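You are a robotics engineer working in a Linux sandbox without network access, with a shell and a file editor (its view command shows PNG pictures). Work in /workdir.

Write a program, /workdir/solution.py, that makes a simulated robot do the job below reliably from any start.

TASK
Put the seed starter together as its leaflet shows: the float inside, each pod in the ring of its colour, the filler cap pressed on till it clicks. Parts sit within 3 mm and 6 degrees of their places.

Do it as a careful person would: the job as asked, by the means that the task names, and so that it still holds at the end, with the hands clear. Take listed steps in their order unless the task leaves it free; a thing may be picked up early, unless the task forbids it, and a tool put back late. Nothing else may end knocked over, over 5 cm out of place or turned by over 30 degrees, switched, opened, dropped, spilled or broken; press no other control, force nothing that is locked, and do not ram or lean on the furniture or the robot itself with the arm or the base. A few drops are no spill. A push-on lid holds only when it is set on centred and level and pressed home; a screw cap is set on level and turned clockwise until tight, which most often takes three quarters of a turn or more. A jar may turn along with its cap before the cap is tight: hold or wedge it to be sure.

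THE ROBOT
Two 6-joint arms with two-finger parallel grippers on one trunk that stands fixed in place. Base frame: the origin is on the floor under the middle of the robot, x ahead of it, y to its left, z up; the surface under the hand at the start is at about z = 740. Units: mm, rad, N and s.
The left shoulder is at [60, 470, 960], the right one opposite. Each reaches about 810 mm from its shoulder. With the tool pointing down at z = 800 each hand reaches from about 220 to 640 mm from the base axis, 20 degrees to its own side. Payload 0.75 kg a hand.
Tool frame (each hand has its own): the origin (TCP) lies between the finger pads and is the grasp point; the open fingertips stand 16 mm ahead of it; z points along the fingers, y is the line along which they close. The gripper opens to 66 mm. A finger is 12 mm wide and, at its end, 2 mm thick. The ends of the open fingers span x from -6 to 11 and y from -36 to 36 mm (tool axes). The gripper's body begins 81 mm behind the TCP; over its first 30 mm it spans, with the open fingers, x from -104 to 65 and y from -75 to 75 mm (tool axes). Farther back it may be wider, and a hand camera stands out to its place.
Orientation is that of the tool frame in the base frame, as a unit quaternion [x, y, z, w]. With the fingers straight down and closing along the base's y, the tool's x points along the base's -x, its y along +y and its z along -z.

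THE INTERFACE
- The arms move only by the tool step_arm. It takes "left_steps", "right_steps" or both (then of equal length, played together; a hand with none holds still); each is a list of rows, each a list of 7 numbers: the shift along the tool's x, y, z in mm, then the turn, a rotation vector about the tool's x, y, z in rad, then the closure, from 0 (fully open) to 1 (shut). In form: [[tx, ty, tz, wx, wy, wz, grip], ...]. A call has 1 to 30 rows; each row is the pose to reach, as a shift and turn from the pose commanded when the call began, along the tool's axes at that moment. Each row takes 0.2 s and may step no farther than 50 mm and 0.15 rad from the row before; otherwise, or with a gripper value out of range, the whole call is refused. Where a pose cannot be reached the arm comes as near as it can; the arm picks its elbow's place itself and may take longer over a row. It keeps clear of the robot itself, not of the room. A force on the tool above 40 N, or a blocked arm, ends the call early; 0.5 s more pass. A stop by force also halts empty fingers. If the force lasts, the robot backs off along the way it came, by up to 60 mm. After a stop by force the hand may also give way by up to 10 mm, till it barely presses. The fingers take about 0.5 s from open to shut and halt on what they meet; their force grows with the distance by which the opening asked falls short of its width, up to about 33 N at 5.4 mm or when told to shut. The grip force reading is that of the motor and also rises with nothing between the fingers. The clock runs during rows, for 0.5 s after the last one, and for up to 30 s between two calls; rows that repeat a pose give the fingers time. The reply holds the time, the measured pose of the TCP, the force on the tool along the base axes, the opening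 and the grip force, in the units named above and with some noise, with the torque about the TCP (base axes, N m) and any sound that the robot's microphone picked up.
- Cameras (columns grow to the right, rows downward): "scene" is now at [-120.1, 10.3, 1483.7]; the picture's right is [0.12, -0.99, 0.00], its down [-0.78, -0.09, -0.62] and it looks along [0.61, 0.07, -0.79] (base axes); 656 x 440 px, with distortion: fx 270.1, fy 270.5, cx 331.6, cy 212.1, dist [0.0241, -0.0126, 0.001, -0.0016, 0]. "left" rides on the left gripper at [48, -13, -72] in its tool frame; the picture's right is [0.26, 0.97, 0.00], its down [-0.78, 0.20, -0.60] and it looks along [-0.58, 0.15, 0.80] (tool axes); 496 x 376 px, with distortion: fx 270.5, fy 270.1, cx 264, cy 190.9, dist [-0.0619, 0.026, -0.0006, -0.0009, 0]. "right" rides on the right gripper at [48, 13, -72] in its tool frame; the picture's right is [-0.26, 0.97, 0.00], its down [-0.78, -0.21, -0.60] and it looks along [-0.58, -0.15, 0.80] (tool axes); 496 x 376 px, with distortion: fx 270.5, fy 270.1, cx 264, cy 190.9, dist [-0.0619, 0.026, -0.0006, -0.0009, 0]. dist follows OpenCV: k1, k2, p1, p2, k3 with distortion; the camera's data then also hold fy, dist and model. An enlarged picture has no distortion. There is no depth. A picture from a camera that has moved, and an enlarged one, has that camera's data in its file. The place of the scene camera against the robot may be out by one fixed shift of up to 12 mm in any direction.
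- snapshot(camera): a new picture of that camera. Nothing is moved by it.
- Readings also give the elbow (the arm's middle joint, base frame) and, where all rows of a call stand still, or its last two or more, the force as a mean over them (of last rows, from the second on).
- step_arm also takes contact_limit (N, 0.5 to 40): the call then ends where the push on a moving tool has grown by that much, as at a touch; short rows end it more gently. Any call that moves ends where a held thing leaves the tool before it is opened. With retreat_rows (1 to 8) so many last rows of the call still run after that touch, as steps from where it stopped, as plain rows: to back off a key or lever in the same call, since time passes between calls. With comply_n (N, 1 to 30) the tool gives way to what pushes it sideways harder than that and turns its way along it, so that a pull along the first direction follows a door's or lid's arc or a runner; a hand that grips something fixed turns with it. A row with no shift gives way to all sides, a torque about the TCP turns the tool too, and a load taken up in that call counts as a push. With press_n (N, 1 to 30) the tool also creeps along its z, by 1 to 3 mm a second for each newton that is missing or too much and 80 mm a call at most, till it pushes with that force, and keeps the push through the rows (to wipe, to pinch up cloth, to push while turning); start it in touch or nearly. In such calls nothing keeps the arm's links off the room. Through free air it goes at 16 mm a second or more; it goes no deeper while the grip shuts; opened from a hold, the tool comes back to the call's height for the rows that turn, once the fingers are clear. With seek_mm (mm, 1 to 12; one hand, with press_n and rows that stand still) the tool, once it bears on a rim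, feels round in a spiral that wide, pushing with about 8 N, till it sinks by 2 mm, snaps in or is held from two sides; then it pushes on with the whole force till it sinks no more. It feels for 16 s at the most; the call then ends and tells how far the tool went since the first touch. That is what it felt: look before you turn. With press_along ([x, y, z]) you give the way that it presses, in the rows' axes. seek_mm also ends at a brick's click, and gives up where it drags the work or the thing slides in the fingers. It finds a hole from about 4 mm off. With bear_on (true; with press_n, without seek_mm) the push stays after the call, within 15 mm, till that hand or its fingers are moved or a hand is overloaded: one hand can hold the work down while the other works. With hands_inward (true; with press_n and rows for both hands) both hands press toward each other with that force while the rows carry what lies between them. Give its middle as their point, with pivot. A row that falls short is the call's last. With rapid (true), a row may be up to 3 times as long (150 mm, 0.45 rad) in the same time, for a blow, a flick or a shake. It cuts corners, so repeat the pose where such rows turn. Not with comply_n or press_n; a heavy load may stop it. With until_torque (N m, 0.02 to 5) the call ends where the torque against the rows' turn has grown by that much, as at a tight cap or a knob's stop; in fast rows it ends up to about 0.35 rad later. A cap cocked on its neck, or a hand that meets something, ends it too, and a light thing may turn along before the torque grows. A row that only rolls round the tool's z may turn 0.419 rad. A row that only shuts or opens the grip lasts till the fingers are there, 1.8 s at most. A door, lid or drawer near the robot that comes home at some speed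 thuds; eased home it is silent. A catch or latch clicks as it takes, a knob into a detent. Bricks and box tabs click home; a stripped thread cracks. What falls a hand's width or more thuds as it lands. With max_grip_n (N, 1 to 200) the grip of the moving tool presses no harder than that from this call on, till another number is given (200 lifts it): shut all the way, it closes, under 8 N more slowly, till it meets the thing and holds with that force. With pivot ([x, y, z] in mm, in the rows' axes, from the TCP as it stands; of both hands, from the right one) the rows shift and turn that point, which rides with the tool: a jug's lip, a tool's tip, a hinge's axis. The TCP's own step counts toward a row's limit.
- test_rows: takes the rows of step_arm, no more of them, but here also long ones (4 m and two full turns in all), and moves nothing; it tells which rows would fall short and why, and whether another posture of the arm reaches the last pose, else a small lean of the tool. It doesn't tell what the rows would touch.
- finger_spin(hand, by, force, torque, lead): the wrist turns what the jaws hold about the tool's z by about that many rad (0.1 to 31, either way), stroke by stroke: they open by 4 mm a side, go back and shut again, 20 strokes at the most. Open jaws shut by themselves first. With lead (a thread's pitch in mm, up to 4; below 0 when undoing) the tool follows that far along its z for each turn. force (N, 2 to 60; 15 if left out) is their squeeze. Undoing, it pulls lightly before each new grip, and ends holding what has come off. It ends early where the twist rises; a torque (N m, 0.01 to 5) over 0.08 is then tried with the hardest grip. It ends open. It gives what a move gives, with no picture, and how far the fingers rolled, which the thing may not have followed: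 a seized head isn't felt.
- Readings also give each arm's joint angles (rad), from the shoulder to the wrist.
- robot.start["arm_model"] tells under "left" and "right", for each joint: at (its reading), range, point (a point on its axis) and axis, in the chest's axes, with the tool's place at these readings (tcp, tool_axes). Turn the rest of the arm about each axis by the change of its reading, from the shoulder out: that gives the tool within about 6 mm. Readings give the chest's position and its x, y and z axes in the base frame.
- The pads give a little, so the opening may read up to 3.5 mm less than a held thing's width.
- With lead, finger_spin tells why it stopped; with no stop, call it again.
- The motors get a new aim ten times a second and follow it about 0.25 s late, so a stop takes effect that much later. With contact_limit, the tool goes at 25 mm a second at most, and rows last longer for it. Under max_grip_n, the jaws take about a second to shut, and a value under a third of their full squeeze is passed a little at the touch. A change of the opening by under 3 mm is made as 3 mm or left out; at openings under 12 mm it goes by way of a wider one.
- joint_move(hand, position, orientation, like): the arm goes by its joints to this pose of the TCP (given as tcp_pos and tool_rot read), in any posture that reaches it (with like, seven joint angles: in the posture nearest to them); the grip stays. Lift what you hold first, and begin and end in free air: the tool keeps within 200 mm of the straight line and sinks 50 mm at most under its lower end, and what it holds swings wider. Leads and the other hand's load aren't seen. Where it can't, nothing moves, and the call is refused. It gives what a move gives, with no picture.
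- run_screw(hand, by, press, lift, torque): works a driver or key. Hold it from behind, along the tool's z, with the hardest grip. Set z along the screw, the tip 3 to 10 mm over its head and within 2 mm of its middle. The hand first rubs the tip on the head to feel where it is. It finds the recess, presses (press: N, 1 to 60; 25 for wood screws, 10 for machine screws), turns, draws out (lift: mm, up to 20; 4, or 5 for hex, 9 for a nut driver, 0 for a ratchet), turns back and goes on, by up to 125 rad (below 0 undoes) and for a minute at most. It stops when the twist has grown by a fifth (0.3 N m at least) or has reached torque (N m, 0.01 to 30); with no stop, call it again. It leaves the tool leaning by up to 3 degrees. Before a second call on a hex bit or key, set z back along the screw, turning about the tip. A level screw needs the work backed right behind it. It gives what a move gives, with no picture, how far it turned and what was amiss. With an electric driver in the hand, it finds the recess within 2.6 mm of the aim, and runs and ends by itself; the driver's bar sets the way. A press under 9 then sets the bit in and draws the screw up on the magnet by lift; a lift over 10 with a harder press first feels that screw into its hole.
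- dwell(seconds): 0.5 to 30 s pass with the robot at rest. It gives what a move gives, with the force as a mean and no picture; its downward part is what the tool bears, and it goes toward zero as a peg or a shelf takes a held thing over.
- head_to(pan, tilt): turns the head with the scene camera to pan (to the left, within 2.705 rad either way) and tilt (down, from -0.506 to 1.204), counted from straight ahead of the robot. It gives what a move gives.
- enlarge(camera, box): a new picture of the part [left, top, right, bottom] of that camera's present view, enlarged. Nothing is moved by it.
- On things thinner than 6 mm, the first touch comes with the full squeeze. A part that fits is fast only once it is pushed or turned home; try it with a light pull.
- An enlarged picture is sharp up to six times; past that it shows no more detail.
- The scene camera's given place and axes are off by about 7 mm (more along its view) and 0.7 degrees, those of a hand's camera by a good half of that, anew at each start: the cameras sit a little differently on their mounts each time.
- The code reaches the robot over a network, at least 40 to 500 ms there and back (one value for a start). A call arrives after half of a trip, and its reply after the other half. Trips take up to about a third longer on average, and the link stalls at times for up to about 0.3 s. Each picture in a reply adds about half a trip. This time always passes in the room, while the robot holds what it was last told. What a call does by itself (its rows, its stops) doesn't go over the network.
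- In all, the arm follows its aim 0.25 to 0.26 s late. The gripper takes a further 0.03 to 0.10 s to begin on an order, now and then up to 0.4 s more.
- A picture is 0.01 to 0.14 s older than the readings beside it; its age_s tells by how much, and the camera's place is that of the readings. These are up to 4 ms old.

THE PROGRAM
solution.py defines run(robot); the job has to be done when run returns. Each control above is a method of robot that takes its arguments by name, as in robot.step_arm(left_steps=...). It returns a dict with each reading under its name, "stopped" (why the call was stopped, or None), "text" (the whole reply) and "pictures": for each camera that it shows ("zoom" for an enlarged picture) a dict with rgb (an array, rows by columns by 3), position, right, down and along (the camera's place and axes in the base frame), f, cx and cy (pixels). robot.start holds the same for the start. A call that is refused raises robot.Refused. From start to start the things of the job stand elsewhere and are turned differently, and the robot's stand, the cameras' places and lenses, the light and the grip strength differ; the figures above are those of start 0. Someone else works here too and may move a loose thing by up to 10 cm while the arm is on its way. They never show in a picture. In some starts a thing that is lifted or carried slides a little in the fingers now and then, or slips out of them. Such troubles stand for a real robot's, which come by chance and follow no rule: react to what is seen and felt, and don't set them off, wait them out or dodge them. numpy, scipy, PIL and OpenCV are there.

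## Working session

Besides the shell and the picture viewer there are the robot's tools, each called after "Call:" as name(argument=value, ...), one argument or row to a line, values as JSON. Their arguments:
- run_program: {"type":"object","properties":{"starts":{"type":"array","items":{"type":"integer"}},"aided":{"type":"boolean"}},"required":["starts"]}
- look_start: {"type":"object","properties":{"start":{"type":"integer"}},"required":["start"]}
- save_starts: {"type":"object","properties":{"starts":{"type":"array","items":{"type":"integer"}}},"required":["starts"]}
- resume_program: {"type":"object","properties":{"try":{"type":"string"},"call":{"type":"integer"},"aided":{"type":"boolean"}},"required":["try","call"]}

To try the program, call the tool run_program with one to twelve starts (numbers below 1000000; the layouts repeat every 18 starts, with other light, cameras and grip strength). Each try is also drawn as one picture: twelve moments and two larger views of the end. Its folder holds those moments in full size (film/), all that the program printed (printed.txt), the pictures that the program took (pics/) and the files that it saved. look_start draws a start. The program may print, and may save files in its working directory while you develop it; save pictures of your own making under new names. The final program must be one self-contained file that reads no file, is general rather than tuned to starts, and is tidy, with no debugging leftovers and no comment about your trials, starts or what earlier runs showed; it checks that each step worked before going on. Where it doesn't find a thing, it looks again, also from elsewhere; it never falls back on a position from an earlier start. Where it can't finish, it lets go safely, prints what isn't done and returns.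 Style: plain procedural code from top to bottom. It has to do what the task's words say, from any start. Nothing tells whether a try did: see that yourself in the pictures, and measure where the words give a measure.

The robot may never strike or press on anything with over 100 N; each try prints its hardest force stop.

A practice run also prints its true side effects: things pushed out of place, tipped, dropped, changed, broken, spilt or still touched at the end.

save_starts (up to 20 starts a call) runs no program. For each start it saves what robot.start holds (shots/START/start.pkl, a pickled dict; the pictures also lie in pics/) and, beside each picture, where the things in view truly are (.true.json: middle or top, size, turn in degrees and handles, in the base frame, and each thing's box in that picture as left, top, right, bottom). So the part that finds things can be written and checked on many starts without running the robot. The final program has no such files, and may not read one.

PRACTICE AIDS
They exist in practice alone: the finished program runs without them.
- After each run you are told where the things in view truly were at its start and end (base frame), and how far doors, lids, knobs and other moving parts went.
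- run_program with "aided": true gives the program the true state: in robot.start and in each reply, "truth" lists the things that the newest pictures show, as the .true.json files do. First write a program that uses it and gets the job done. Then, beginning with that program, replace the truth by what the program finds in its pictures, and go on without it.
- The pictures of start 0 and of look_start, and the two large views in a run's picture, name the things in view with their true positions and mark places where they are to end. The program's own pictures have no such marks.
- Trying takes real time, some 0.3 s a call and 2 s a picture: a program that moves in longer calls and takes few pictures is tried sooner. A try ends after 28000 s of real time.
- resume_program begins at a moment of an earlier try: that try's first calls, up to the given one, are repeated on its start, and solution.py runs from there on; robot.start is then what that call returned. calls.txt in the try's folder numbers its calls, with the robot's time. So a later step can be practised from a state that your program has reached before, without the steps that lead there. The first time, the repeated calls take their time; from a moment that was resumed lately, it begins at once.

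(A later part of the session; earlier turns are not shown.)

```bash
cd /workdir; cat src/10_geom.py src/20_arm.py
```

```text
from contextlib import suppress
from functools import cache
from itertools import islice, product

import cv2
import numpy as np
from scipy.linalg import block_diag
from scipy.optimize import linear_sum_assignment
from scipy.spatial import cKDTree
from scipy.spatial.transform import Rotation

# ---------------------------------------------------------------- poses (4 x 4 matrices, mm)

DEGREES = np.r_[1, 1, 1, [np.pi / 180] * 3]


def rot(vector):
    return Rotation.from_rotvec(vector).as_matrix()


def rotvec(R):
    return Rotation.from_matrix(R).as_rotvec()


def rx(a):
    c, s = np.cos(a), np.sin(a)
    return np.array([[1, 0, 0], [0, c, -s], [0, s, c]])


def ry(a):
    c, s = np.cos(a), np.sin(a)
    return np.array([[c, 0, s], [0, 1, 0], [-s, 0, c]])


def rz(a):
    c, s = np.cos(a), np.sin(a)
    return np.array([[c, -s, 0], [s, c, 0], [0, 0, 1]])


def pose(p=(0, 0, 0), R=None):
    T = np.eye(4)
    T[:3, 3] = p
    if R is not None:
        T[:3, :3] = R
    return T


def inv(T):
    return np.linalg.inv(T)


def apply(T, points):
    return np.asarray(points, float) @ T[:3, :3].T + T[:3, 3]


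def shifted(T, shift):
    return pose(T[:3, 3] + shift, T[:3, :3])


def nudged(T, step):
    """T moved by step = (shift, turn about its own origin), both along the outer axes."""
    return pose(T[:3, 3] + step[:3], rot(step[3:]) @ T[:3, :3])


def difference(A, B):
    """The step that takes B to A."""
    return np.r_[A[:3, 3] - B[:3, 3], rotvec(A[:3, :3] @ B[:3, :3].T)]


def yaw_of(T):
    return np.arctan2(T[1, 0] - T[0, 1], T[0, 0] + T[1, 1])


def lean_of(T):
    return np.arccos(np.clip(T[2, 2], -1, 1))


def unit(v):
    return v / (np.linalg.norm(v, axis=-1, keepdims=True) + 1e-12)


def norm(v):
    return float(np.linalg.norm(v))


# ---------------------------------------------------------------- the arms

HANDS = ("left", "right")
OTHER = {"left": "right", "right": "left"}
SHOULDER = {"left": np.array([60.0, 470, 960]), "right": np.array([60.0, -470, 960])}
UPPER_ARM, FOREARM, HAND = np.array([59.55, 0, 300]), 300.0, 199.7
WRIST_TO_TOOL = np.array([[0, 0, 1.0], [0, 1, 0], [-1, 0, 0]])
JOINT_LAG = np.array([[-2, 4, 2, -2, -5, -2], [3, 27, 18, 2, 6, 2]]) * 1e-3  # reading less command: rising, falling
JOINT_JUMP = np.array([2.5, 3, 3.5, 3, 3.5, 3]) * 1e-3  # how far a sticking joint lands from its aim
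STIFFNESS = np.array([43, 265, 227, 10, 37, 10]) * 1e3  # N mm a radian
ERRORS = np.r_[[0.03] * 6, np.tile(DEGREES, 2) * np.repeat([5, 0.5, 3, 1], 3)]  # likely sizes: joints, base, tool
SIGHTING = np.repeat([1.8, 0.7], 3)  # how far one sighting of the tool strays from them
MIDDLE = np.array([450.0, 0, 800])
PARK = np.array([0, 0.1, 1.5, 0, 1.45, 0])
ARM = {}


class Setback(Exception):
    """A step did not go as planned."""


def forward(hand, q):
    upper = rz(q[0]) @ ry(q[1])
    fore = upper @ ry(q[2] - np.pi / 2)
    wrist = fore @ rx(q[3]) @ ry(q[4]) @ rx(q[5])
    return pose(SHOULDER[hand] + upper @ UPPER_ARM + fore[:, 0] * FOREARM + wrist[:, 0] * HAND, wrist @ WRIST_TO_TOOL)


def backward(hand, T):
    """The joint angles for a tool pose as it would be read, and the wrist's distance from the shoulder."""
    wrist = T[:3, 3] - T[:3, 2] * HAND - SHOULDER[hand]
    upper, stretch = norm(UPPER_ARM), norm(wrist)
    d = np.clip(stretch, 100, upper + FOREARM - 1)
    waist, rise = np.arctan2(wrist[1], wrist[0]), np.arctan2(wrist[2], np.hypot(wrist[0], wrist[1]))
    shoulder = np.arctan2(UPPER_ARM[2], UPPER_ARM[0]) - rise \
        - np.arccos((upper ** 2 + d * d - FOREARM ** 2) / (2 * upper * d))
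    pitch = np.arccos((FOREARM ** 2 + d * d - upper ** 2) / (2 * FOREARM * d)) - rise
    M = (rz(waist) @ ry(pitch)).T @ T[:3, :3] @ WRIST_TO_TOOL.T
    return np.array([waist, shoulder, pitch + np.pi / 2 - shoulder, np.arctan2(M[1, 0], -M[2, 0]),
                     np.arccos(np.clip(M[0, 0], -1, 1)), np.arctan2(M[0, 1], M[0, 2])]), stretch


def effect_of_joints(hand, q, tip):
    """The step of a point of the tool for each radian of each joint."""
    here = forward(hand, q) @ pose(tip)
    return np.stack([difference(forward(hand, q + 1e-4 * e) @ pose(tip), here) / 1e-4 for e in np.eye(6)], axis=1)


def expected(hand, read):
    """The pose of a tool that reads so, by what is learnt of the errors of its joints, its base and its own mount."""
    arm = ARM[hand]
    return arm["base"] @ forward(hand, backward(hand, read)[0] + arm["errors"][:6]) @ arm["tip"]


def effect_of_errors(hand):
    """How these errors move the tool as it stands."""
    arm, base = ARM[hand], np.eye(6)
    base[:3, 3:] = np.cross(np.eye(3), arm["read"][:3, 3] - MIDDLE).T
    return np.c_[effect_of_joints(hand, arm["q"], (0, 0, 0)), base, np.kron(np.eye(2), arm["read"][:3, :3])]


def true_pose(hand, read):
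    T = expected(hand, read)
    return pose(T[:3, 3] + ARM[hand]["shift"], T[:3, :3] @ ARM[hand]["twist"])


def joints(hand, T):
    """The joint readings for a true tool pose, and the wrist's distance from the shoulder."""
    arm = ARM[hand]
    T = pose(T[:3, 3] - arm["shift"], T[:3, :3] @ arm["twist"].T)
    q, stretch = backward(hand, inv(arm["base"]) @ T @ inv(arm["tip"]))
    return q - arm["errors"][:6], stretch


def tool(hand):
    """Where the tool truly is, by its reading and what the cameras showed of its error."""
    return true_pose(hand, ARM[hand]["read"])


def learn(hand, T):
    """Updates the arm's errors by a sighting of the tool at T. A surprising sighting counts less."""
    arm, effect = ARM[hand], effect_of_errors(hand)
    surprise, spread = difference(T, expected(hand, arm["read"])), effect @ arm["spread"] @ effect.T
    noise = np.diag((SIGHTING * DEGREES) ** 2)
    noise *= max(1, surprise @ np.linalg.solve(spread + noise, surprise) / 5)
    gain = arm["spread"] @ effect.T @ inv(spread + noise)
    arm["sightings"] += 1
    arm["errors"], arm["spread"] = arm["errors"] + gain @ surprise, arm["spread"] - gain @ effect @ arm["spread"]
    arm["base"], arm["tip"] = nudged(pose(MIDDLE), arm["errors"][6:12]) @ pose(-MIDDLE), nudged(pose(), arm["errors"][12:])


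def correct(hand, T):
    """Takes T for the true pose of the tool as it stands."""
    arm, guess = ARM[hand], expected(hand, ARM[hand]["read"])
    arm["shift"], arm["twist"] = T[:3, 3] - guess[:3, 3], guess[:3, :3].T @ T[:3, :3]
    arm["seen"] = arm["read"]
    if arm["held"]:
        arm["held"]["T"] = T @ arm["hold"]


def way_unseen(hand):
    """How far the tool went since it was last seen."""
    step = difference(ARM[hand]["read"], ARM[hand]["seen"])
    return norm(step[:3]) + 300 * norm(step[3:])


def doubt(hand):
    """How sure the tool's pose is (3 x mm, 3 x degrees)."""
    effect = effect_of_errors(hand)
    most = np.sqrt((np.diag(effect @ ARM[hand]["spread"] @ effect.T) / DEGREES ** 2).reshape(2, 3).max(axis=1))
    return np.repeat(np.minimum((0.8, 0.3) + way_unseen(hand) * np.array([0.03, 0.008]),
                                np.hypot(most, (2.2, 0.6)).clip(0, (9, 3.5))), 3)


def strain(hand, T):
    """How awkward a true tool pose is for the arm; from 1 on it is not used."""
    q, stretch = joints(hand, T)
    return max((stretch - 500) / 94, (0.6 - q[4]) / 0.42, (q[4] - 1.6) / 0.45, (0.25 - q[1]) / 0.23,
               (q[1] - 0.9) / 0.28, (q[2] - 2.3) / 0.6, abs(q[3]) - 0.4, (abs(q[5]) - 1.5) / 1.3,
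               (abs(q[0]) - 1.3) / 0.4, 0)


def take_in(reply):
    for hand in HANDS:
        arm = ARM[hand]
        arm["angles"] = reply[hand + "_joint angles"]
        arm["q"] = np.delete(arm["angles"], 2) * ([-1, 1, 1, -1, 1, -1] if hand == "left" else 1)
        arm["read"] = pose(reply[hand + "_tcp_pos"], forward(hand, arm["q"])[:3, :3])
        arm["gap"] = reply[hand + "_finger_gap"]
        arm["force"] = np.array(reply[hand + "_contact_force"])
        if arm["held"]:
            arm["held"]["T"] = tool(hand) @ arm["hold"]
    return reply


def take_command(robot, hand):
    """Makes the commanded pose known, by commanding one just over the pose that is read, or else nearer to rest."""
    arm = ARM[hand]
    for share in (0, 0.05, 0.15, 0.3):
        arm["command"] = shifted(forward(hand, arm["q"] + share * (PARK - arm["q"])), (0, 0, 10))
        with suppress(robot.Refused):
            take_in(robot.joint_move(hand=hand, position=arm["command"][:3, 3].tolist(), like=arm["angles"],
                                     orientation=Rotation.from_matrix(arm["command"][:3, :3]).as_quat().tolist()))
            arm["stopped"] = False
            return
    raise Setback(f"the {hand} arm is stuck")


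def command_for(hand, q):
    """The commanded pose for joint angles, which must be within the joints' ranges, or nearly."""
    within = np.clip(q, *ARM[hand]["range"].T)
    if np.abs(within - q).max() > 0.05:
        raise Setback(f"the {hand} arm cannot reach so far")
    return forward(hand, within)


def play(robot, hand, commands, **options):
    """Sends commanded poses as rows."""
    arm = ARM[hand]
    poses = [arm["command"]]
    for T in commands:
        start, step = poses[-1], difference(T, poses[-1])
        count = int(max(norm(step[:3]) / 48, norm(step[3:]) / 0.14)) + 1
        poses += [nudged(start, step * (k + 1) / count) for k in range(count)]
    for first in range(1, len(poses), 30):
        chunk = [inv(arm["command"]) @ T for T in poses[first:first + 30]]
        rows = [[*map(float, T[:3, 3]), *map(float, rotvec(T[:3, :3])), arm["grip"]] for T in chunk]
        reply = take_in(robot.step_arm(**{hand + "_steps": rows}, **options))
        arm["clicked"] |= "snap" in reply["text"] or "click" in reply["text"]
        arm["command"] = poses[first:first + 30][-1]
        arm["stopped"] = reply["stopped"] or "out of reach" in reply["text"] and "a pose is out of reach"
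        if arm["stopped"]:
            raise Setback(f"the {hand} arm was stopped: {arm['stopped']}")


def follow(robot, hand, path, push=None, tip=(0, 0, 0)):
    """Goes through joint angles, commanding each joint ahead by what its friction will hold it back.
    With push, the joints are also wound up so that the point tip of the tool presses down with that force."""
    arm = ARM[hand]
    last, lag = arm["q"], arm["q"] - backward(hand, arm["command"])[0]
    lag = np.clip(lag, arm["lag"][0] - 0.005, arm["lag"][1] + 0.005)
    commands, run = [], np.zeros(6)
    for q, force in zip(path, np.broadcast_to(push or 0 if np.ndim(push) == 0 else push, len(path))):
        move = q - last
        lag += np.clip(np.where(move > 0, *arm["lag"]) - lag, -6 * np.abs(move), 6 * np.abs(move))
        run = np.where(run * move >= 0, run, 0) + move
        wound = effect_of_joints(hand, q, tip)[2] * force / STIFFNESS if force else 0
        commands.append(command_for(hand, q - lag - wound))
        last = q
    play(robot, hand, commands)
    if push is None:
        miss = np.clip(arm["q"] - last, -0.01, 0.01)
        arm["lag"] += 0.25 * miss * np.array([run > 0.015, run < -0.015])


def eased(count):
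    s = np.arange(1, count + 1) / count
    return 0.35 * s + 0.65 * s * s * (3 - 2 * s)


def glide(robot, hand, goal, pace=20.0, **options):
    """Takes the tool straight to a true pose, by about pace mm a row."""
    start = tool(hand)
    step = difference(goal, start)
    count = int(max(norm(step[:3]), 300 * norm(step[3:])) / pace) + 2
    follow(robot, hand, [joints(hand, nudged(start, step * s))[0] for s in eased(count)], **options)


def settle(robot, hand, goal, tip, leeway, tries=8):
    """Brings the point tip of the tool to within leeway (3 x mm, 3 x degrees) of its place in the goal pose.
    The joints move in small jumps, so each try moves only those of them that promise the best result."""
    arm = ARM[hand]
    scale, before = np.array(leeway, float) * DEGREES, np.inf
    for attempt in range(tries + 1):
        miss = difference(goal @ pose(tip), tool(hand) @ pose(tip)) / scale
        note("  settle", miss * scale / DEGREES)  #D
        if max(norm(miss[:2]), *np.abs(miss[2:])) < 1 or attempt == tries:
            return
        left = (miss * scale)[:3]
        if norm(left) > 8 and norm(left - before) < 0.25 * norm(left):
            raise Setback(f"the {hand} hand is held up by something")
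        before = left
        effect = effect_of_joints(hand, arm["q"], tip) / scale[:, None]
        options = []
        for subset in range(1, 64):
            used = (subset >> np.arange(6)) & 1
            A = effect * used
            move = np.linalg.solve(A.T @ A + np.eye(6) * 100, A.T @ miss)
            options.append((np.sum((miss - A @ move) ** 2) + np.sum((A * JOINT_JUMP) ** 2), subset, move))
        move = min(options)[2]
        command = backward(hand, arm["command"])[0]
        slack = (arm["q"] - command - np.where(move > 0, *arm["lag"])) * np.sign(move)
        command += move + np.sign(move) * np.maximum(slack, 0) * (np.abs(move) > 5e-4)
        play(robot, hand, [command_for(hand, command)])


def set_jaws(robot, hand, gap, force=200):
    """Opens the jaws to gap, or with gap 0 shuts them with that force."""
    ARM[hand]["grip"] = float(np.clip(1 - gap / 66, 0, 1))
    play(robot, hand, [ARM[hand]["command"]] * (1 if gap else 3), max_grip_n=force)
```

```bash
cd /workdir; cat src/30_vision.py src/40_parts.py
```

```text
# ---------------------------------------------------------------- solids and their visible edges


def solid(profile, at=(0, 0, 0), core=(0, 0), rim=None, lines=None, hides=True, fine=False):
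    """A profile [(r, z), ...], material on its left, swept round a rectangle of half sizes core.

    rim is the colour by which its outline is known; lines gives {corner: (colour, side)} for edges
    within the outline, where side is 1 if that colour lies before the corner and -1 if after it.
    A fine solid is looked for only in close pictures."""
    profile = np.array(profile, float)
    low, size = profile[:, 1].min(), np.array([profile[:, 0].max(), np.ptp(profile[:, 1])])
    section = np.zeros((int(size[1] * 4) + 1, int(size[0] * 4) + 1), np.uint8)
    cv2.fillPoly(section, [np.round((profile - (0, low)) * 4).astype(np.int32)], 1)
    return dict(profile=profile, frame=pose(at), core=np.array(core, float), rim=rim, lines=lines or {},
                hides=hides, fine=fine, section=section, low=low,
                box=np.array([[*(-size[0] - np.array(core)), low], [*(size[0] + np.array(core)), low + size[1]]]))


def wire(start, end, out, colour):
    """A single straight edge, with colour on the side away from out."""
    ends = np.array([start, end], float)
    return dict(ends=ends, out=np.array(out, float), colour=colour, frame=pose(), hides=False, fine=False,
                box=np.sort(ends, axis=0))


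def inside(part, points):
    """Which of the points (in the solid's frame) lie in its material."""
    r = np.hypot(*np.maximum(np.abs(points[:, :2]) - part["core"], 0).T)
    column, row = np.round(r * 4).astype(int), np.round((points[:, 2] - part["low"]) * 4).astype(int)
    near = (row >= 0) & (row < part["section"].shape[0]) & (column < part["section"].shape[1])
    near[near] = part["section"][row[near], column[near]] > 0
    return near


def outline(core, radius, spacing):
    """Points round a core rectangle, with their outward directions."""
    count = max(2, int(np.ceil(radius * np.pi / 2 / spacing)))
    bases, directions = [], []
    corners = core * np.array([[1, 1], [-1, 1], [-1, -1], [1, -1], [1, 1]])
    for k in range(4):
        turn = (k + (np.arange(count) + 0.5) / count) * np.pi / 2
        length = int(round(norm(corners[k + 1] - corners[k]) / spacing))
        along = (np.arange(length)[:, None] + 0.5) / max(length, 1)
        bases += [np.tile(corners[k], (count, 1)), corners[k] + along * (corners[k + 1] - corners[k])]
        turn = np.r_[turn, np.full(length, (k + 1) * np.pi / 2)]
        directions.append(np.c_[np.cos(turn), np.sin(turn)])
    return np.vstack(bases), np.vstack(directions)


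def solid_edges(part, eye, spacing):
    """The edges of a solid as seen from eye: a list of (points, tangents, outward ways, colour, is outline)."""
    if "ends" in part:
        start, end = part["ends"]
        count = int(norm(end - start) / spacing) + 1
        return [(start + (np.arange(count)[:, None] + 0.5) / count * (end - start),
                 np.tile(unit(end - start), (count, 1)), np.tile(part["out"], (count, 1)), part["colour"], False)]
    profile, found = part["profile"], []
    step = unit(np.diff(profile, axis=0))
    normal = np.c_[step[:, 1], -step[:, 0]]
    for i in range(len(profile)):
        line = part["lines"].get(i)
        if profile[i, 0] + part["core"].max() < 1 or not (line or part["rim"]):
            continue
        before, after = max(i - 1, 0), min(i, len(step) - 1)
        base, way = outline(part["core"], profile[i, 0], spacing)
        points = np.c_[base + way * profile[i, 0], np.full(len(way), profile[i, 1])]
        tangents = np.c_[-way[:, 1], way[:, 0], np.zeros(len(way))]
        faces = [np.c_[way * normal[k, 0], np.full(len(way), normal[k, 1])] for k in (before, after)]
        seen = [np.sum(face * unit(eye - points), axis=1) for face in faces]
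        if part["rim"] and step[before, 0] * step[after, 1] - step[before, 1] * step[after, 0] > 0:
            keep = seen[0] * seen[1] < 0
            found.append((points[keep], tangents[keep], (faces[0] + faces[1])[keep], part["rim"], True))
        if line:
            keep = (seen[0] > 0.03) & (seen[1] > 0.03) if line[0] == "any" or before == after \
                else seen[0 if line[1] > 0 else 1] > 0.03
            k = before if line[1] > 0 else after
            out = np.c_[way * step[k, 0], np.full(len(way), step[k, 1])] * line[1]
            found.append((points[keep], tangents[keep], out[keep], line[0], False))
    for k in range(len(step) if part["rim"] else 0):
        if normal[k, 0] < 0.2:
            continue
        length = norm(profile[k + 1] - profile[k])
        count = int(round(length / spacing))
        run = profile[k] + (np.arange(count)[:, None] + 0.5) / max(count, 1) * (profile[k + 1] - profile[k])
        for corner in np.unique(part["core"] * np.array([[1, 1], [-1, 1], [-1, -1], [1, -1]]) + 0.0, axis=0):
            to_eye = eye[:2] - corner
            c = (profile[k, 0] - normal[k, 1] * (eye[2] - profile[k, 1]) / normal[k, 0]) / (norm(to_eye) + 1e-9)
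            for turn in (np.arctan2(to_eye[1], to_eye[0]) + np.array([-1, 1]) * np.arccos(c)) if abs(c) < 1 else []:
                way = np.array([np.cos(turn), np.sin(turn)])
                if count and np.all(way * corner >= 0):
                    found.append((np.c_[corner + run[:, :1] * way, run[:, 1]],
                                  np.tile(np.r_[way * step[k, 0], step[k, 1]], (count, 1)),
                                  np.tile(np.r_[way * normal[k, 0], normal[k, 1]], (count, 1)), part["rim"], True))
    return found


def crossed(points, ways, things):
    """Which rays from the points, along the ways given with their lengths, pass through the things."""
    lengths, ways = np.linalg.norm(ways, axis=1), unit(ways)
    blocked = np.zeros(len(points), bool)
    for shape, T in things if len(points) else []:
        for part in [part for part in shape if part["hides"]]:
            back = inv(T @ part["frame"])
            start, way = apply(back, points), ways @ back[:3, :3].T
            ends = (part["box"][:, None] - start) / np.where(np.abs(way) < 1e-9, 1e-9, way)
            first = np.maximum(ends.min(axis=0).max(axis=1), 3.5)
            last = np.minimum(ends.max(axis=0).min(axis=1), lengths)
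            hit = np.flatnonzero((last > first) & ~blocked)
            if len(hit):
                count = int(min((last - first)[hit].max() / 1.2, 150)) + 2
                t = first[hit, None] + (last - first)[hit, None] * np.linspace(0, 1, count)
                probes = start[hit, None] + t[..., None] * way[hit, None]
                depth = inside(part, probes.reshape(-1, 3)).reshape(len(hit), count)
                blocked[hit] = depth.any(axis=1)
    return blocked


# ---------------------------------------------------------------- pictures

GAMMA = 1.6
WIDE = (8, 5, 3, 2, 1.5, 1, 1)  # how many pixels off the edges may be, round by round
FAINT = ("pale", "faint")  # edges that many a light leaves unseen; they count less


def make_view(picture):
    """A picture with its camera's pose as given."""
    u, _, v = np.linalg.svd(np.array([picture["right"], picture["down"], picture["along"]], float).T)
    return dict(image=cv2.GaussianBlur(picture["rgb"].astype(np.float32), (0, 0), 0.7),
                T=pose(picture["position"], u @ v), f=np.array([picture["f"], picture.get("fy", picture["f"])]),
                centre=np.array([picture["cx"], picture["cy"]]), dist=picture.get("dist", [0] * 5), cover=None)


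def to_pixels(view, points):
    """Pixels of points given in the camera's frame."""
    x, y = (points[..., :2] / np.maximum(points[..., 2:], 1)).T
    k1, k2, p1, p2 = view["dist"][:4]
    r = np.minimum(x * x + y * y, 2.5)
    gain = 1 + k1 * r + k2 * r * r
    return np.array([x * gain + 2 * p1 * x * y + p2 * (r + 2 * x * x),
                     y * gain + 2 * p2 * x * y + p1 * (r + 2 * y * y)]).T * view["f"] + view["centre"]


def project(view, points):
    return to_pixels(view, apply(inv(view["T"]), points))


def on_plane(view, pixel, z):
    """Where the ray through a pixel meets the level z."""
    target = np.r_[(np.asarray(pixel) - view["centre"]) / view["f"], 1] * 100
    ray = target.copy()
    for _ in range(4):
        ray[:2] -= (to_pixels(view, ray) - pixel) / view["f"] * 100
    ray = view["T"][:3, :3] @ ray
    return view["T"][:3, 3] + ray * (z - view["T"][2, 3]) / ray[2]


def sample(image, pixels):
    flat = pixels.reshape(len(pixels), -1, 2).astype(np.float32)
    got = cv2.remap(image, flat[..., 0], flat[..., 1], cv2.INTER_LINEAR, borderMode=cv2.BORDER_REPLICATE)
    return got.reshape(pixels.shape[:-1] + image.shape[2:])


def likeness(rgb, colour):
    """How much pixels look like a colour; a clear edge is a step of about 1."""
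    r, g, b = np.moveaxis(rgb, -1, 0) / (rgb.max(axis=-1) + 15)
    if colour == "red":
        value = (r - g - 1.3 * np.abs(g - b)) / 0.45
    elif colour == "yellow":
        value = (g - b - 1.1 * np.maximum(r - g, 1.5 * (g - r)) - 0.05) / 0.22
    elif colour == "blue":
        value = (b - np.maximum(g, r) - 0.02) / 0.18
    elif colour == "teal":
        value = (np.minimum(g, b) - r - 1.5 * np.maximum(b - g, 0) - 0.03) / 0.3
    elif colour == "orange":
        value = np.minimum((r - g - 0.2) / 0.22, (g - b - 0.04) / 0.1)
    elif colour == "pale":
        return np.minimum(g - r, 0.05) / 0.3 + np.log(rgb[..., 1] + 15) / 1.5
    else:
        value = np.log(rgb.mean(axis=-1) + 15) / 0.7
        return -value if colour == "dark" else value
    return np.clip(value, 0, 1)


def edges_in_view(view, group, T, others=(), pitch=4.0):
    """The unhidden edge points of a group [(shape, pose), ...] that stands at T, in the group's frame, with
    their tangents, outward ways and colours."""
    eye, to_camera = apply(inv(T), view["T"][:3, 3]), inv(view["T"]) @ T
    height, width = view["image"].shape[:2]
    found = [(np.zeros((0, 3)),) * 3 + (np.zeros(0, "U8"),)]
    for shape, place in group:
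        for part in shape:
            frame = place @ part["frame"]
            middle = apply(to_camera @ frame, part["box"].mean(axis=0))
            size = norm(np.ptp(part["box"], axis=0)) / 2
            off = np.abs(to_pixels(view, middle) - (width / 2, height / 2)) - (width / 2, height / 2)
            if middle[2] < -size or (middle[2] > size and off.max() > 1.5 * size * view["f"][0] / (middle[2] - size)):
                continue
            spacing = pitch * max(norm(middle), 50) / view["f"][0]
            if part["fine"] and spacing > 0.8 * pitch:
                continue
            pieces = [(apply(frame, points), tangents @ frame[:3, :3].T, outs @ frame[:3, :3].T,
                       np.full(len(points), colour, "U8"), np.full(len(points), is_rim and colour != "any"))
                      for points, tangents, outs, colour, is_rim in solid_edges(part, apply(inv(frame), eye), spacing)]
            if pieces:
                points, tangents, outs, colours, rims = [np.concatenate(column) for column in zip(*pieces)]
                beside = (points + 0.6 * unit(outs))[rims]
                rims[rims] = crossed(beside, beside - eye, [(shape, place)])
                found.append((points[~rims], tangents[~rims], outs[~rims], colours[~rims]))
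    points, tangents, outs, colours = [np.concatenate(column) for column in zip(*found)]
    local = apply(to_camera, points)
    pixels = to_pixels(view, local)
    keep = (local[:, 2] > 20) & np.all((pixels > 4) & (pixels < (width - 5, height - 5)), axis=1)
    if view["cover"] is not None:
        keep[keep] = view["cover"][pixels[keep, 1].astype(int), pixels[keep, 0].astype(int)] == 0
    beside = (points + 0.6 * unit(outs))[keep]
    keep[keep] = ~crossed(beside, eye - beside, [*group, *[(shape, inv(T) @ place) for shape, place in others]])
    return points[keep], tangents[keep], outs[keep], colours[keep]


def edge_pixels(view, T, edges):
    """Pixels and outward picture normals of edge points."""
    points, tangents, outs, _ = edges
    relative = inv(view["T"]) @ T
    pixels, ahead, out = [to_pixels(view, apply(relative, points + d)) for d in (0, 0.2 * tangents, 0.2 * outs)]
    normals = unit(ahead - pixels)[:, ::-1] * (1, -1)
    return pixels, normals * np.where(np.sum(normals * (out - pixels), axis=1) < 0, -1, 1)[:, None]


def contrast(inner, outer, colours):
    """How much the colours on two sides look like the expected edge, from 0 to 1."""
    change = np.linalg.norm(inner - outer, axis=-1) / (0.2 * (inner + outer).mean(axis=-1) + 12)
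    strength = change / (change + 0.6)
    for colour in set(colours) - {"any"}:
        pick = colours == colour
        drop = likeness(inner[pick], colour) - likeness(outer[pick], colour)
        strength[pick] *= np.clip(drop * 3, 0, 1)
    return strength


def best_shift(view, T, edges, reach):
    """The shift in the picture, up to reach pixels, that lays the edges best on what is seen."""
    pick = np.unique(np.linspace(0, len(edges[0]) - 1, 160).astype(int))
    edges = [column[pick] for column in edges]
    pixels, normals = edge_pixels(view, T, edges)
    best = np.zeros(2)
    while True:
        pace = max(reach / 12, 1.0)
        grid = np.arange(-reach, reach + 0.01, pace)
        shifts = best + np.stack(np.meshgrid(grid, grid), axis=-1).reshape(-1, 2)
        image = cv2.GaussianBlur(view["image"], (0, 0), pace / 2) if pace > 1.5 else view["image"]
        places, side = pixels[:, None] + shifts, normals[:, None] * max(1.3, 0.8 * pace)
        score = contrast(sample(image, places - side), sample(image, places + side), edges[3]).mean(axis=0)
        best = shifts[np.argmax(score * (1 - 0.1 * np.sum((shifts - best) ** 2, axis=1) / reach ** 2))]
        if pace <= 2:
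            return best
        reach = 1.5 * pace


def match_edges(view, pixels, normals, colours, spread):
    """For each edge point the offset along its normal to the likeliest seen edge, and that edge's strength."""
    steps = np.arange(-np.ceil(2.5 * spread) - 3, np.ceil(2.5 * spread) + 3.1, 0.5)
    along = normals[:, ::-1] * (1, -1)
    line = pixels[:, None] + steps[:, None] * normals[:, None]
    rgb = sum(sample(view["image"], line + k * along[:, None]) for k in (-1.3, 0, 1.3)) / 3
    linear = (rgb / 255) ** GAMMA
    slope = np.linalg.norm(linear[:, 2:] - linear[:, :-2], axis=-1)
    left, middle, right = slope[:, 1:-3], slope[:, 2:-2], slope[:, 3:-1]
    strength = contrast(rgb[:, :-6], rgb[:, 6:], colours) * ((middle >= left) & (middle > right))
    offsets = steps[3:-3] + 0.25 * (right - left) / np.maximum(2 * middle - left - right, 1e-6)
    best = np.arange(len(pixels)), np.argmax(strength * np.exp(-0.5 * (steps[3:-3] / (1.5 * spread)) ** 2), axis=1)
    return np.clip(offsets[best], steps[0], steps[-1]), strength[best]


def edge_terms(view, T, edges, spread):
    """Offsets of the seen edges, their strength, and how a step of the thing's pose moves them."""
    pixels, normals = edge_pixels(view, T, edges)
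    offsets, strength = match_edges(view, pixels, normals, edges[3], spread)
    world = apply(T, edges[0])
    slope = np.stack([np.sum((project(view, world + 0.1 * e) - pixels) * normals, axis=1) / 0.1 for e in np.eye(3)], 1)
    return offsets, strength, np.c_[slope, np.cross(world - T[:3, 3], slope)]


def belief_of(sigma, frame, centre):
    """The weight of a step about centre, for a pose that is sure to sigma (3 x mm, 3 x degrees) in a frame."""
    effect = np.eye(6)
    effect[:3, 3:] = np.cross(np.eye(3), frame[:3, 3] - centre[:3, 3]).T
    effect = np.kron(np.eye(2), frame[:3, :3].T) @ effect / (np.array(sigma, float) * DEGREES)[:, None]
    return effect.T @ effect


def adjust(sights, centre, beliefs, steps, spreads):
    """Finds the steps about centre, one for each belief, that lay all sights on their edges at once.

    A sight is (view, group in centre's frame, things in the way, sign of each step for that group, and how many
    pixels off its edges may be).
    Gives the steps, their joint weight, and for each sight the share and count of agreeing edge points."""
    belief = sure = block_diag(*beliefs)
    steps = np.array(steps, float)
    for turn, spread in enumerate(spreads):
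        poses = [nudged(centre, np.dot(signs, steps)) for *_, signs, _ in sights]
        if turn in (0, 2):
            edges = [edges_in_view(view, group, T, others) for (view, group, others, *_), T in zip(sights, poses)]
        terms = []
        for (view, *_, signs, widest), T, seen in zip(sights, poses, edges):
            reach = min(spread, widest)
            offsets, strength, moves = edge_terms(view, T, seen, reach) if len(seen[0]) > 3 else \
                (np.zeros(0), np.zeros(0), np.zeros((0, 6)))
            worth = np.where(np.isin(seen[3][:len(offsets)], FAINT), 0.3, 1)
            terms.append((offsets, strength, np.kron(signs, moves), np.full(len(offsets), reach), worth))
        offsets, strength, moves, reach, _ = [np.concatenate(column) for column in zip(*terms)]
        trust = np.concatenate([worth * 120 / max(worth.sum(), 60) for *_, worth in terms])
        step = np.zeros(steps.size)
        for _ in range(4):
            w = trust * np.minimum(strength / 0.4, 1) ** 2 / (1 + ((offsets - moves @ step) / (0.8 * reach)) ** 2) ** 2
            sure = moves.T @ (moves * w[:, None]) + belief
            step = np.linalg.solve(sure, moves.T @ (w * offsets) - belief @ steps.ravel())
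        steps += step.reshape(-1, 6)
    scores = []
    for offsets, strength, moves, reach, worth in terms:
        agree = (np.abs(offsets - moves @ step) < 1.2 * reach) * np.minimum(2 * (strength / 0.4) ** 2, 1)
        part = agree * worth / max(worth.sum(), 1)
        scores.append(dict(share=part.sum(), count=int(agree.sum()), strength=part @ strength, visible=len(agree)))
    return steps, sure, scores


def fit(view, group, T, sigma, others=(), search=0.0, spreads=(4, 2.5, 1.5, 1, 1)):
    """Lays a group on its edges in a view. sigma (3 x mm, 3 x degrees) is how sure its pose is beforehand,
    search how far off (mm) it may be. Gives the pose, and the share and count of agreeing edge points."""
    belief, step = belief_of(sigma, pose(T[:3, 3]), T), np.zeros(6)
    edges = edges_in_view(view, group, T, others) if search else [()]
    if len(edges[0]) > 11:
        world = apply(T, edges[0])
        shift = best_shift(view, T, edges, search * view["f"][0] / norm(world.mean(axis=0) - view["T"][:3, 3]))
        pixels = project(view, world)
        moves = np.stack([(project(view, apply(nudged(T, 1e-3 * e), edges[0])) - pixels).ravel() * 1e3
                          for e in np.eye(6)], axis=1) / np.sqrt(len(pixels))
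        wanted = np.tile(shift, len(pixels)) / np.sqrt(len(pixels))
        step = np.linalg.solve(moves.T @ moves + belief, moves.T @ wanted)
    steps, sure, scores = adjust([(view, group, others, [1], np.inf)], T, [belief], [step], spreads)
    return dict(scores[0], T=nudged(T, steps[0]), sure=sure)


def weight_of(found):
    """How much speaks for a fit."""
    return found["strength"] * found["visible"] ** 0.5 if found else 0


def fit_from_afar(view, group, T, sigma, others, search):
    """As a fit from afar may catch the wrong one of two edges, it is made again with a short reach."""
    far = fit(view, group, T, sigma, others, search, WIDE)
    near = [fit(view, group, start, sigma, others, search, WIDE[2:]) for start in (T, far["T"]) if far["share"] < 0.85]
    return max([far, *near], key=weight_of)


# ---------------------------------------------------------------- the parts (origin under the middle, x to the back)

TABLE = 740.0
COLOURS = ("red", "yellow", "blue")
RINGS = [(x, y) for x in (42, -42) for y in (103, 37, -29)]
TRAY_HOLES = dict(pod=[(x, y, 7) for x in (34, -34) for y in (95, 27, -41)], post=[(19.5, -105, 4)])


def block(x, half, z, corner, bevel, rim=None, lines=None, hides=True):
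    """A box with rounded upright corners and bevelled edges."""
    profile = [(0, z[0]), (corner - bevel, z[0]), (corner, z[0] + bevel), (corner, z[1] - bevel),
               (corner - bevel, z[1]), (0, z[1])]
    return solid(profile, (x, 0, 0), (half[0] - corner, half[1] - corner), rim, lines, hides=hides)


def dark_patch(x, half, z):
    return solid([(0.2, z), (0.01, z)], (x, 0, 0.05), half, lines={1: ("light", 1)}, hides=False)


def shape_of(kind, colour=None, seated=False):
    if kind == "tank":
        wall = [(0, 0), (8.5, 0), (8.5, 84.5), (8, 85), (5.5, 85), (5.5, 4), (0, 4)]
        ledge = [(0, 70), (0.1, 70), (0.1, 75.3), (0, 75.3)]
        guide = [(15.2, 4), (19.6, 4), (19.6, 23.6), (15.2, 23.6), (15.2, 4)]
        return [solid(wall, core=(76.5, 136.5), lines={3: ("light", -1), 4: ("faint", 1)}),
                solid([(0, -0.7), (8.5, -0.7), (8.5, 80)], core=(76.5, 136.5), rim="any", hides=False),
                *[solid(ledge, (x, 0, 0), (2.9, 132), lines={2: ("faint", -1)}) for x in (-79, 79)],
                solid(guide, (40, -100, 0), lines={2: ("light", -1), 3: ("light", 1)}),
                block(104, (19.5, 23.5), (0, 74.5), 3, 0.5, lines={4: ("light", -1)}),
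                dark_patch(104, (8.7, 11.5), 74.5)]
    if kind == "deck":
        rings = [solid([(26.4, 6), (21.4, 6)], (x, y, 0.25), lines={0: (c, -1), 1: not seated and (c, 1)}, hides=False)
                 for (x, y), c in zip(RINGS, colour or ["light"] * 6)]
        return [block(0, (80, 140), (0, 6), 6, 0.6, None if seated else "dark"), block(0, (6, 25), (6, 28), 2, 1),
                solid([(12, 6), (15.7, 6), (15.7, 16.6), (12, 16.6), (12, 6)], (-36, -100, 0))] + rings
    if kind == "lamp":
        return [block(0, (25.2, 120), (0, 21), 5.5, 1.8, "light"), block(55, (40, 14), (2.5, 21), 5.5, 1.8, "light"),
                block(104, (17.3, 18.2), (0, 26), 5.5, 0.8, "light"), dark_patch(0, (6.1, 100.3), 21),
                dark_patch(104, (5.2, 8.2), 26)]
    if kind == "tray":
        return [block(0, (60.3, 130.3), (0, 24), 10, 0.8, lines={4: ("any", -1)})]
    if kind == "post":
        tenon = [(0, 180), (1.55, 180), (1.55, 203), (0.05, 206), (0, 206)]
        return [block(0, (8, 11), (0, 180), 0.3, 0.1, "any", {3: ("any", 1)}),
                solid(tenon, core=(3.5, 6.5), rim="any", lines={2: ("any", 1), 3: ("any", 1)})]
    if kind == "pod":  # once it is seated, its outline is lost against the ring
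        body = [(0, 0), (14.2, 0), (18.7, 45.6), (22, 45.6), (22, 59), (18.2, 59), (18.2, 63), (16.5, 66), (15, 66), (0, 66)]
        return [solid(body, rim=None if seated else colour, lines={8: ("light" if seated else colour, 1)}),
                solid(body, lines={4: ("any", 1), 7: ("any", 1)}, hides=False, fine=True)]
    if kind == "dome":
        return [solid([(0, 2.7), (21.4, 2.7), (21.4, 21), (14, 30), (0, 30)], rim="pale"),
                solid([(0, 0), (21.4, 0), (21.4, 2.7), (0, 2.7)], rim="any", lines={2: ("dark", 1)}, fine=True)]
    if kind == "cap":
        body = [(0, 0), (20.1, 0), (20.1, 15.2), (18.4, 18), (0, 18)]
        return [solid(body, rim="teal"), solid(body, lines={2: ("any", 1), 3: ("any", 1)}, hides=False, fine=True)]
    return [solid([(0, 0), (12.5, 0), (14, 1.5), (14, 25), (12.8, 26.5), (6, 26.5), (6, 94), (3, 100), (0, 100)],
                  rim="orange")]


# Rough bodies for keeping clear: (x, y, half length in x, in y, corner radius, bottom, top).
BULK = {
    "tank": [(0, 0, 85, 145, 8, 0, 4), (40, -100, 20, 20, 20, 4, 24), (104, 0, 20, 24, 3, 0, 75),
             *[(x, 0, 3, 145, 0, 4, 85) for x in (-82, 82)], *[(0, y, 85, 3, 0, 4, 85) for y in (-142, 142)]],
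    "deck": [(0, 0, 80, 140, 6, 0, 6), (0, 0, 6, 25, 2, 6, 28), (-36, -100, 16, 16, 16, 6, 17)],
    "lamp": [(0, 0, 25, 120, 5, 0, 21), (55, 0, 40, 14, 5, 2, 21), (104, 0, 18, 18, 5, 0, 26)],
    "tray": [(0, 0, 60, 130, 10, 0, 24)],
    "post": [(0, 0, 8, 11, 0, 0, 206)],
    "pod": [(0, 0, 15, 15, 15, 0, 77), (0, 0, 18, 18, 18, 25, 64), (0, 0, 22, 22, 22, 46, 59)],
    "dome": [(0, 0, 21.5, 21.5, 21.5, 0, 21), (0, 0, 16, 16, 16, 0, 31)],
    "cap": [(0, 0, 20, 20, 20, 0, 18)],
    "float": [(0, 0, 14, 14, 14, 0, 27), (0, 0, 6, 6, 6, 0, 100)],
}
TOPS = dict(tank=(4, 85), deck=(6,), tray=(24,), lamp=(21,))  # the levels on which a part may land
# How a part may lie after a fall: tipped and rolled (degrees), and how high its origin is then.
FALLS = dict(pod=[(80, 0, 14)], float=[(96, 0, 16.5)], dome=[(90, 0, 21.4), (180, 0, 30)], cap=[(90, 0, 20)],
             post=[(90, 0, 8), (90, 90, 11)])


def finger_edges(gap):
    """The edges of both fingers that their camera sees, in the tool's frame."""
    edges = []
    for side in (-1, 1):
        front, back, root, knuckle = np.array([(9.3, 0.5, 17.7), (-0.85, 0, 17.1), (-20.2, 5.3, -36.6),
                                               (17.5, 18.9, -24.5)]) * (1, side, 1) + (0, side * gap / 2, 0)
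        edges += [wire(front, back, (0, -side, 1), "dark"), wire(back, root, (-1, -side, 0), "dark"),
                  wire(front, knuckle, (1, side, 1), "dark")]
    return edges


def gripper_pieces(gap):
    """Corners of the convex pieces of a gripper in the tool's frame: two fingers, then the body."""
    finger = np.array([(10, 0, 17.7), (-1.5, 0, 17.7), (10, 2.5, 16), (-1.5, 2.5, 16), (-25, 6, -50), (-22, 26, -50),
                       (20, 24, -35), (15, 6, -37), (24, 26, -47), (24, 7, -56), (24, 28, -56)], float)
    fingers = [finger * (1, side, 1) + (0, side * gap / 2, 0) for side in (-1, 1)]
    box = np.array([(x, y, z) for x in (0, 1) for y in (0, 1) for z in (0, 1)])
    return fingers + [low + box * np.subtract(high, low) for low, high in
                      [((-28, -gap / 2 - 30, -85), (28, gap / 2 + 30, -50)), ((-104, -75, -111), (65, 75, -81)),
                       ((30, -28, -100), (68, 28, -64)), ((-45, -45, -230), (45, 45, -111))]]
```

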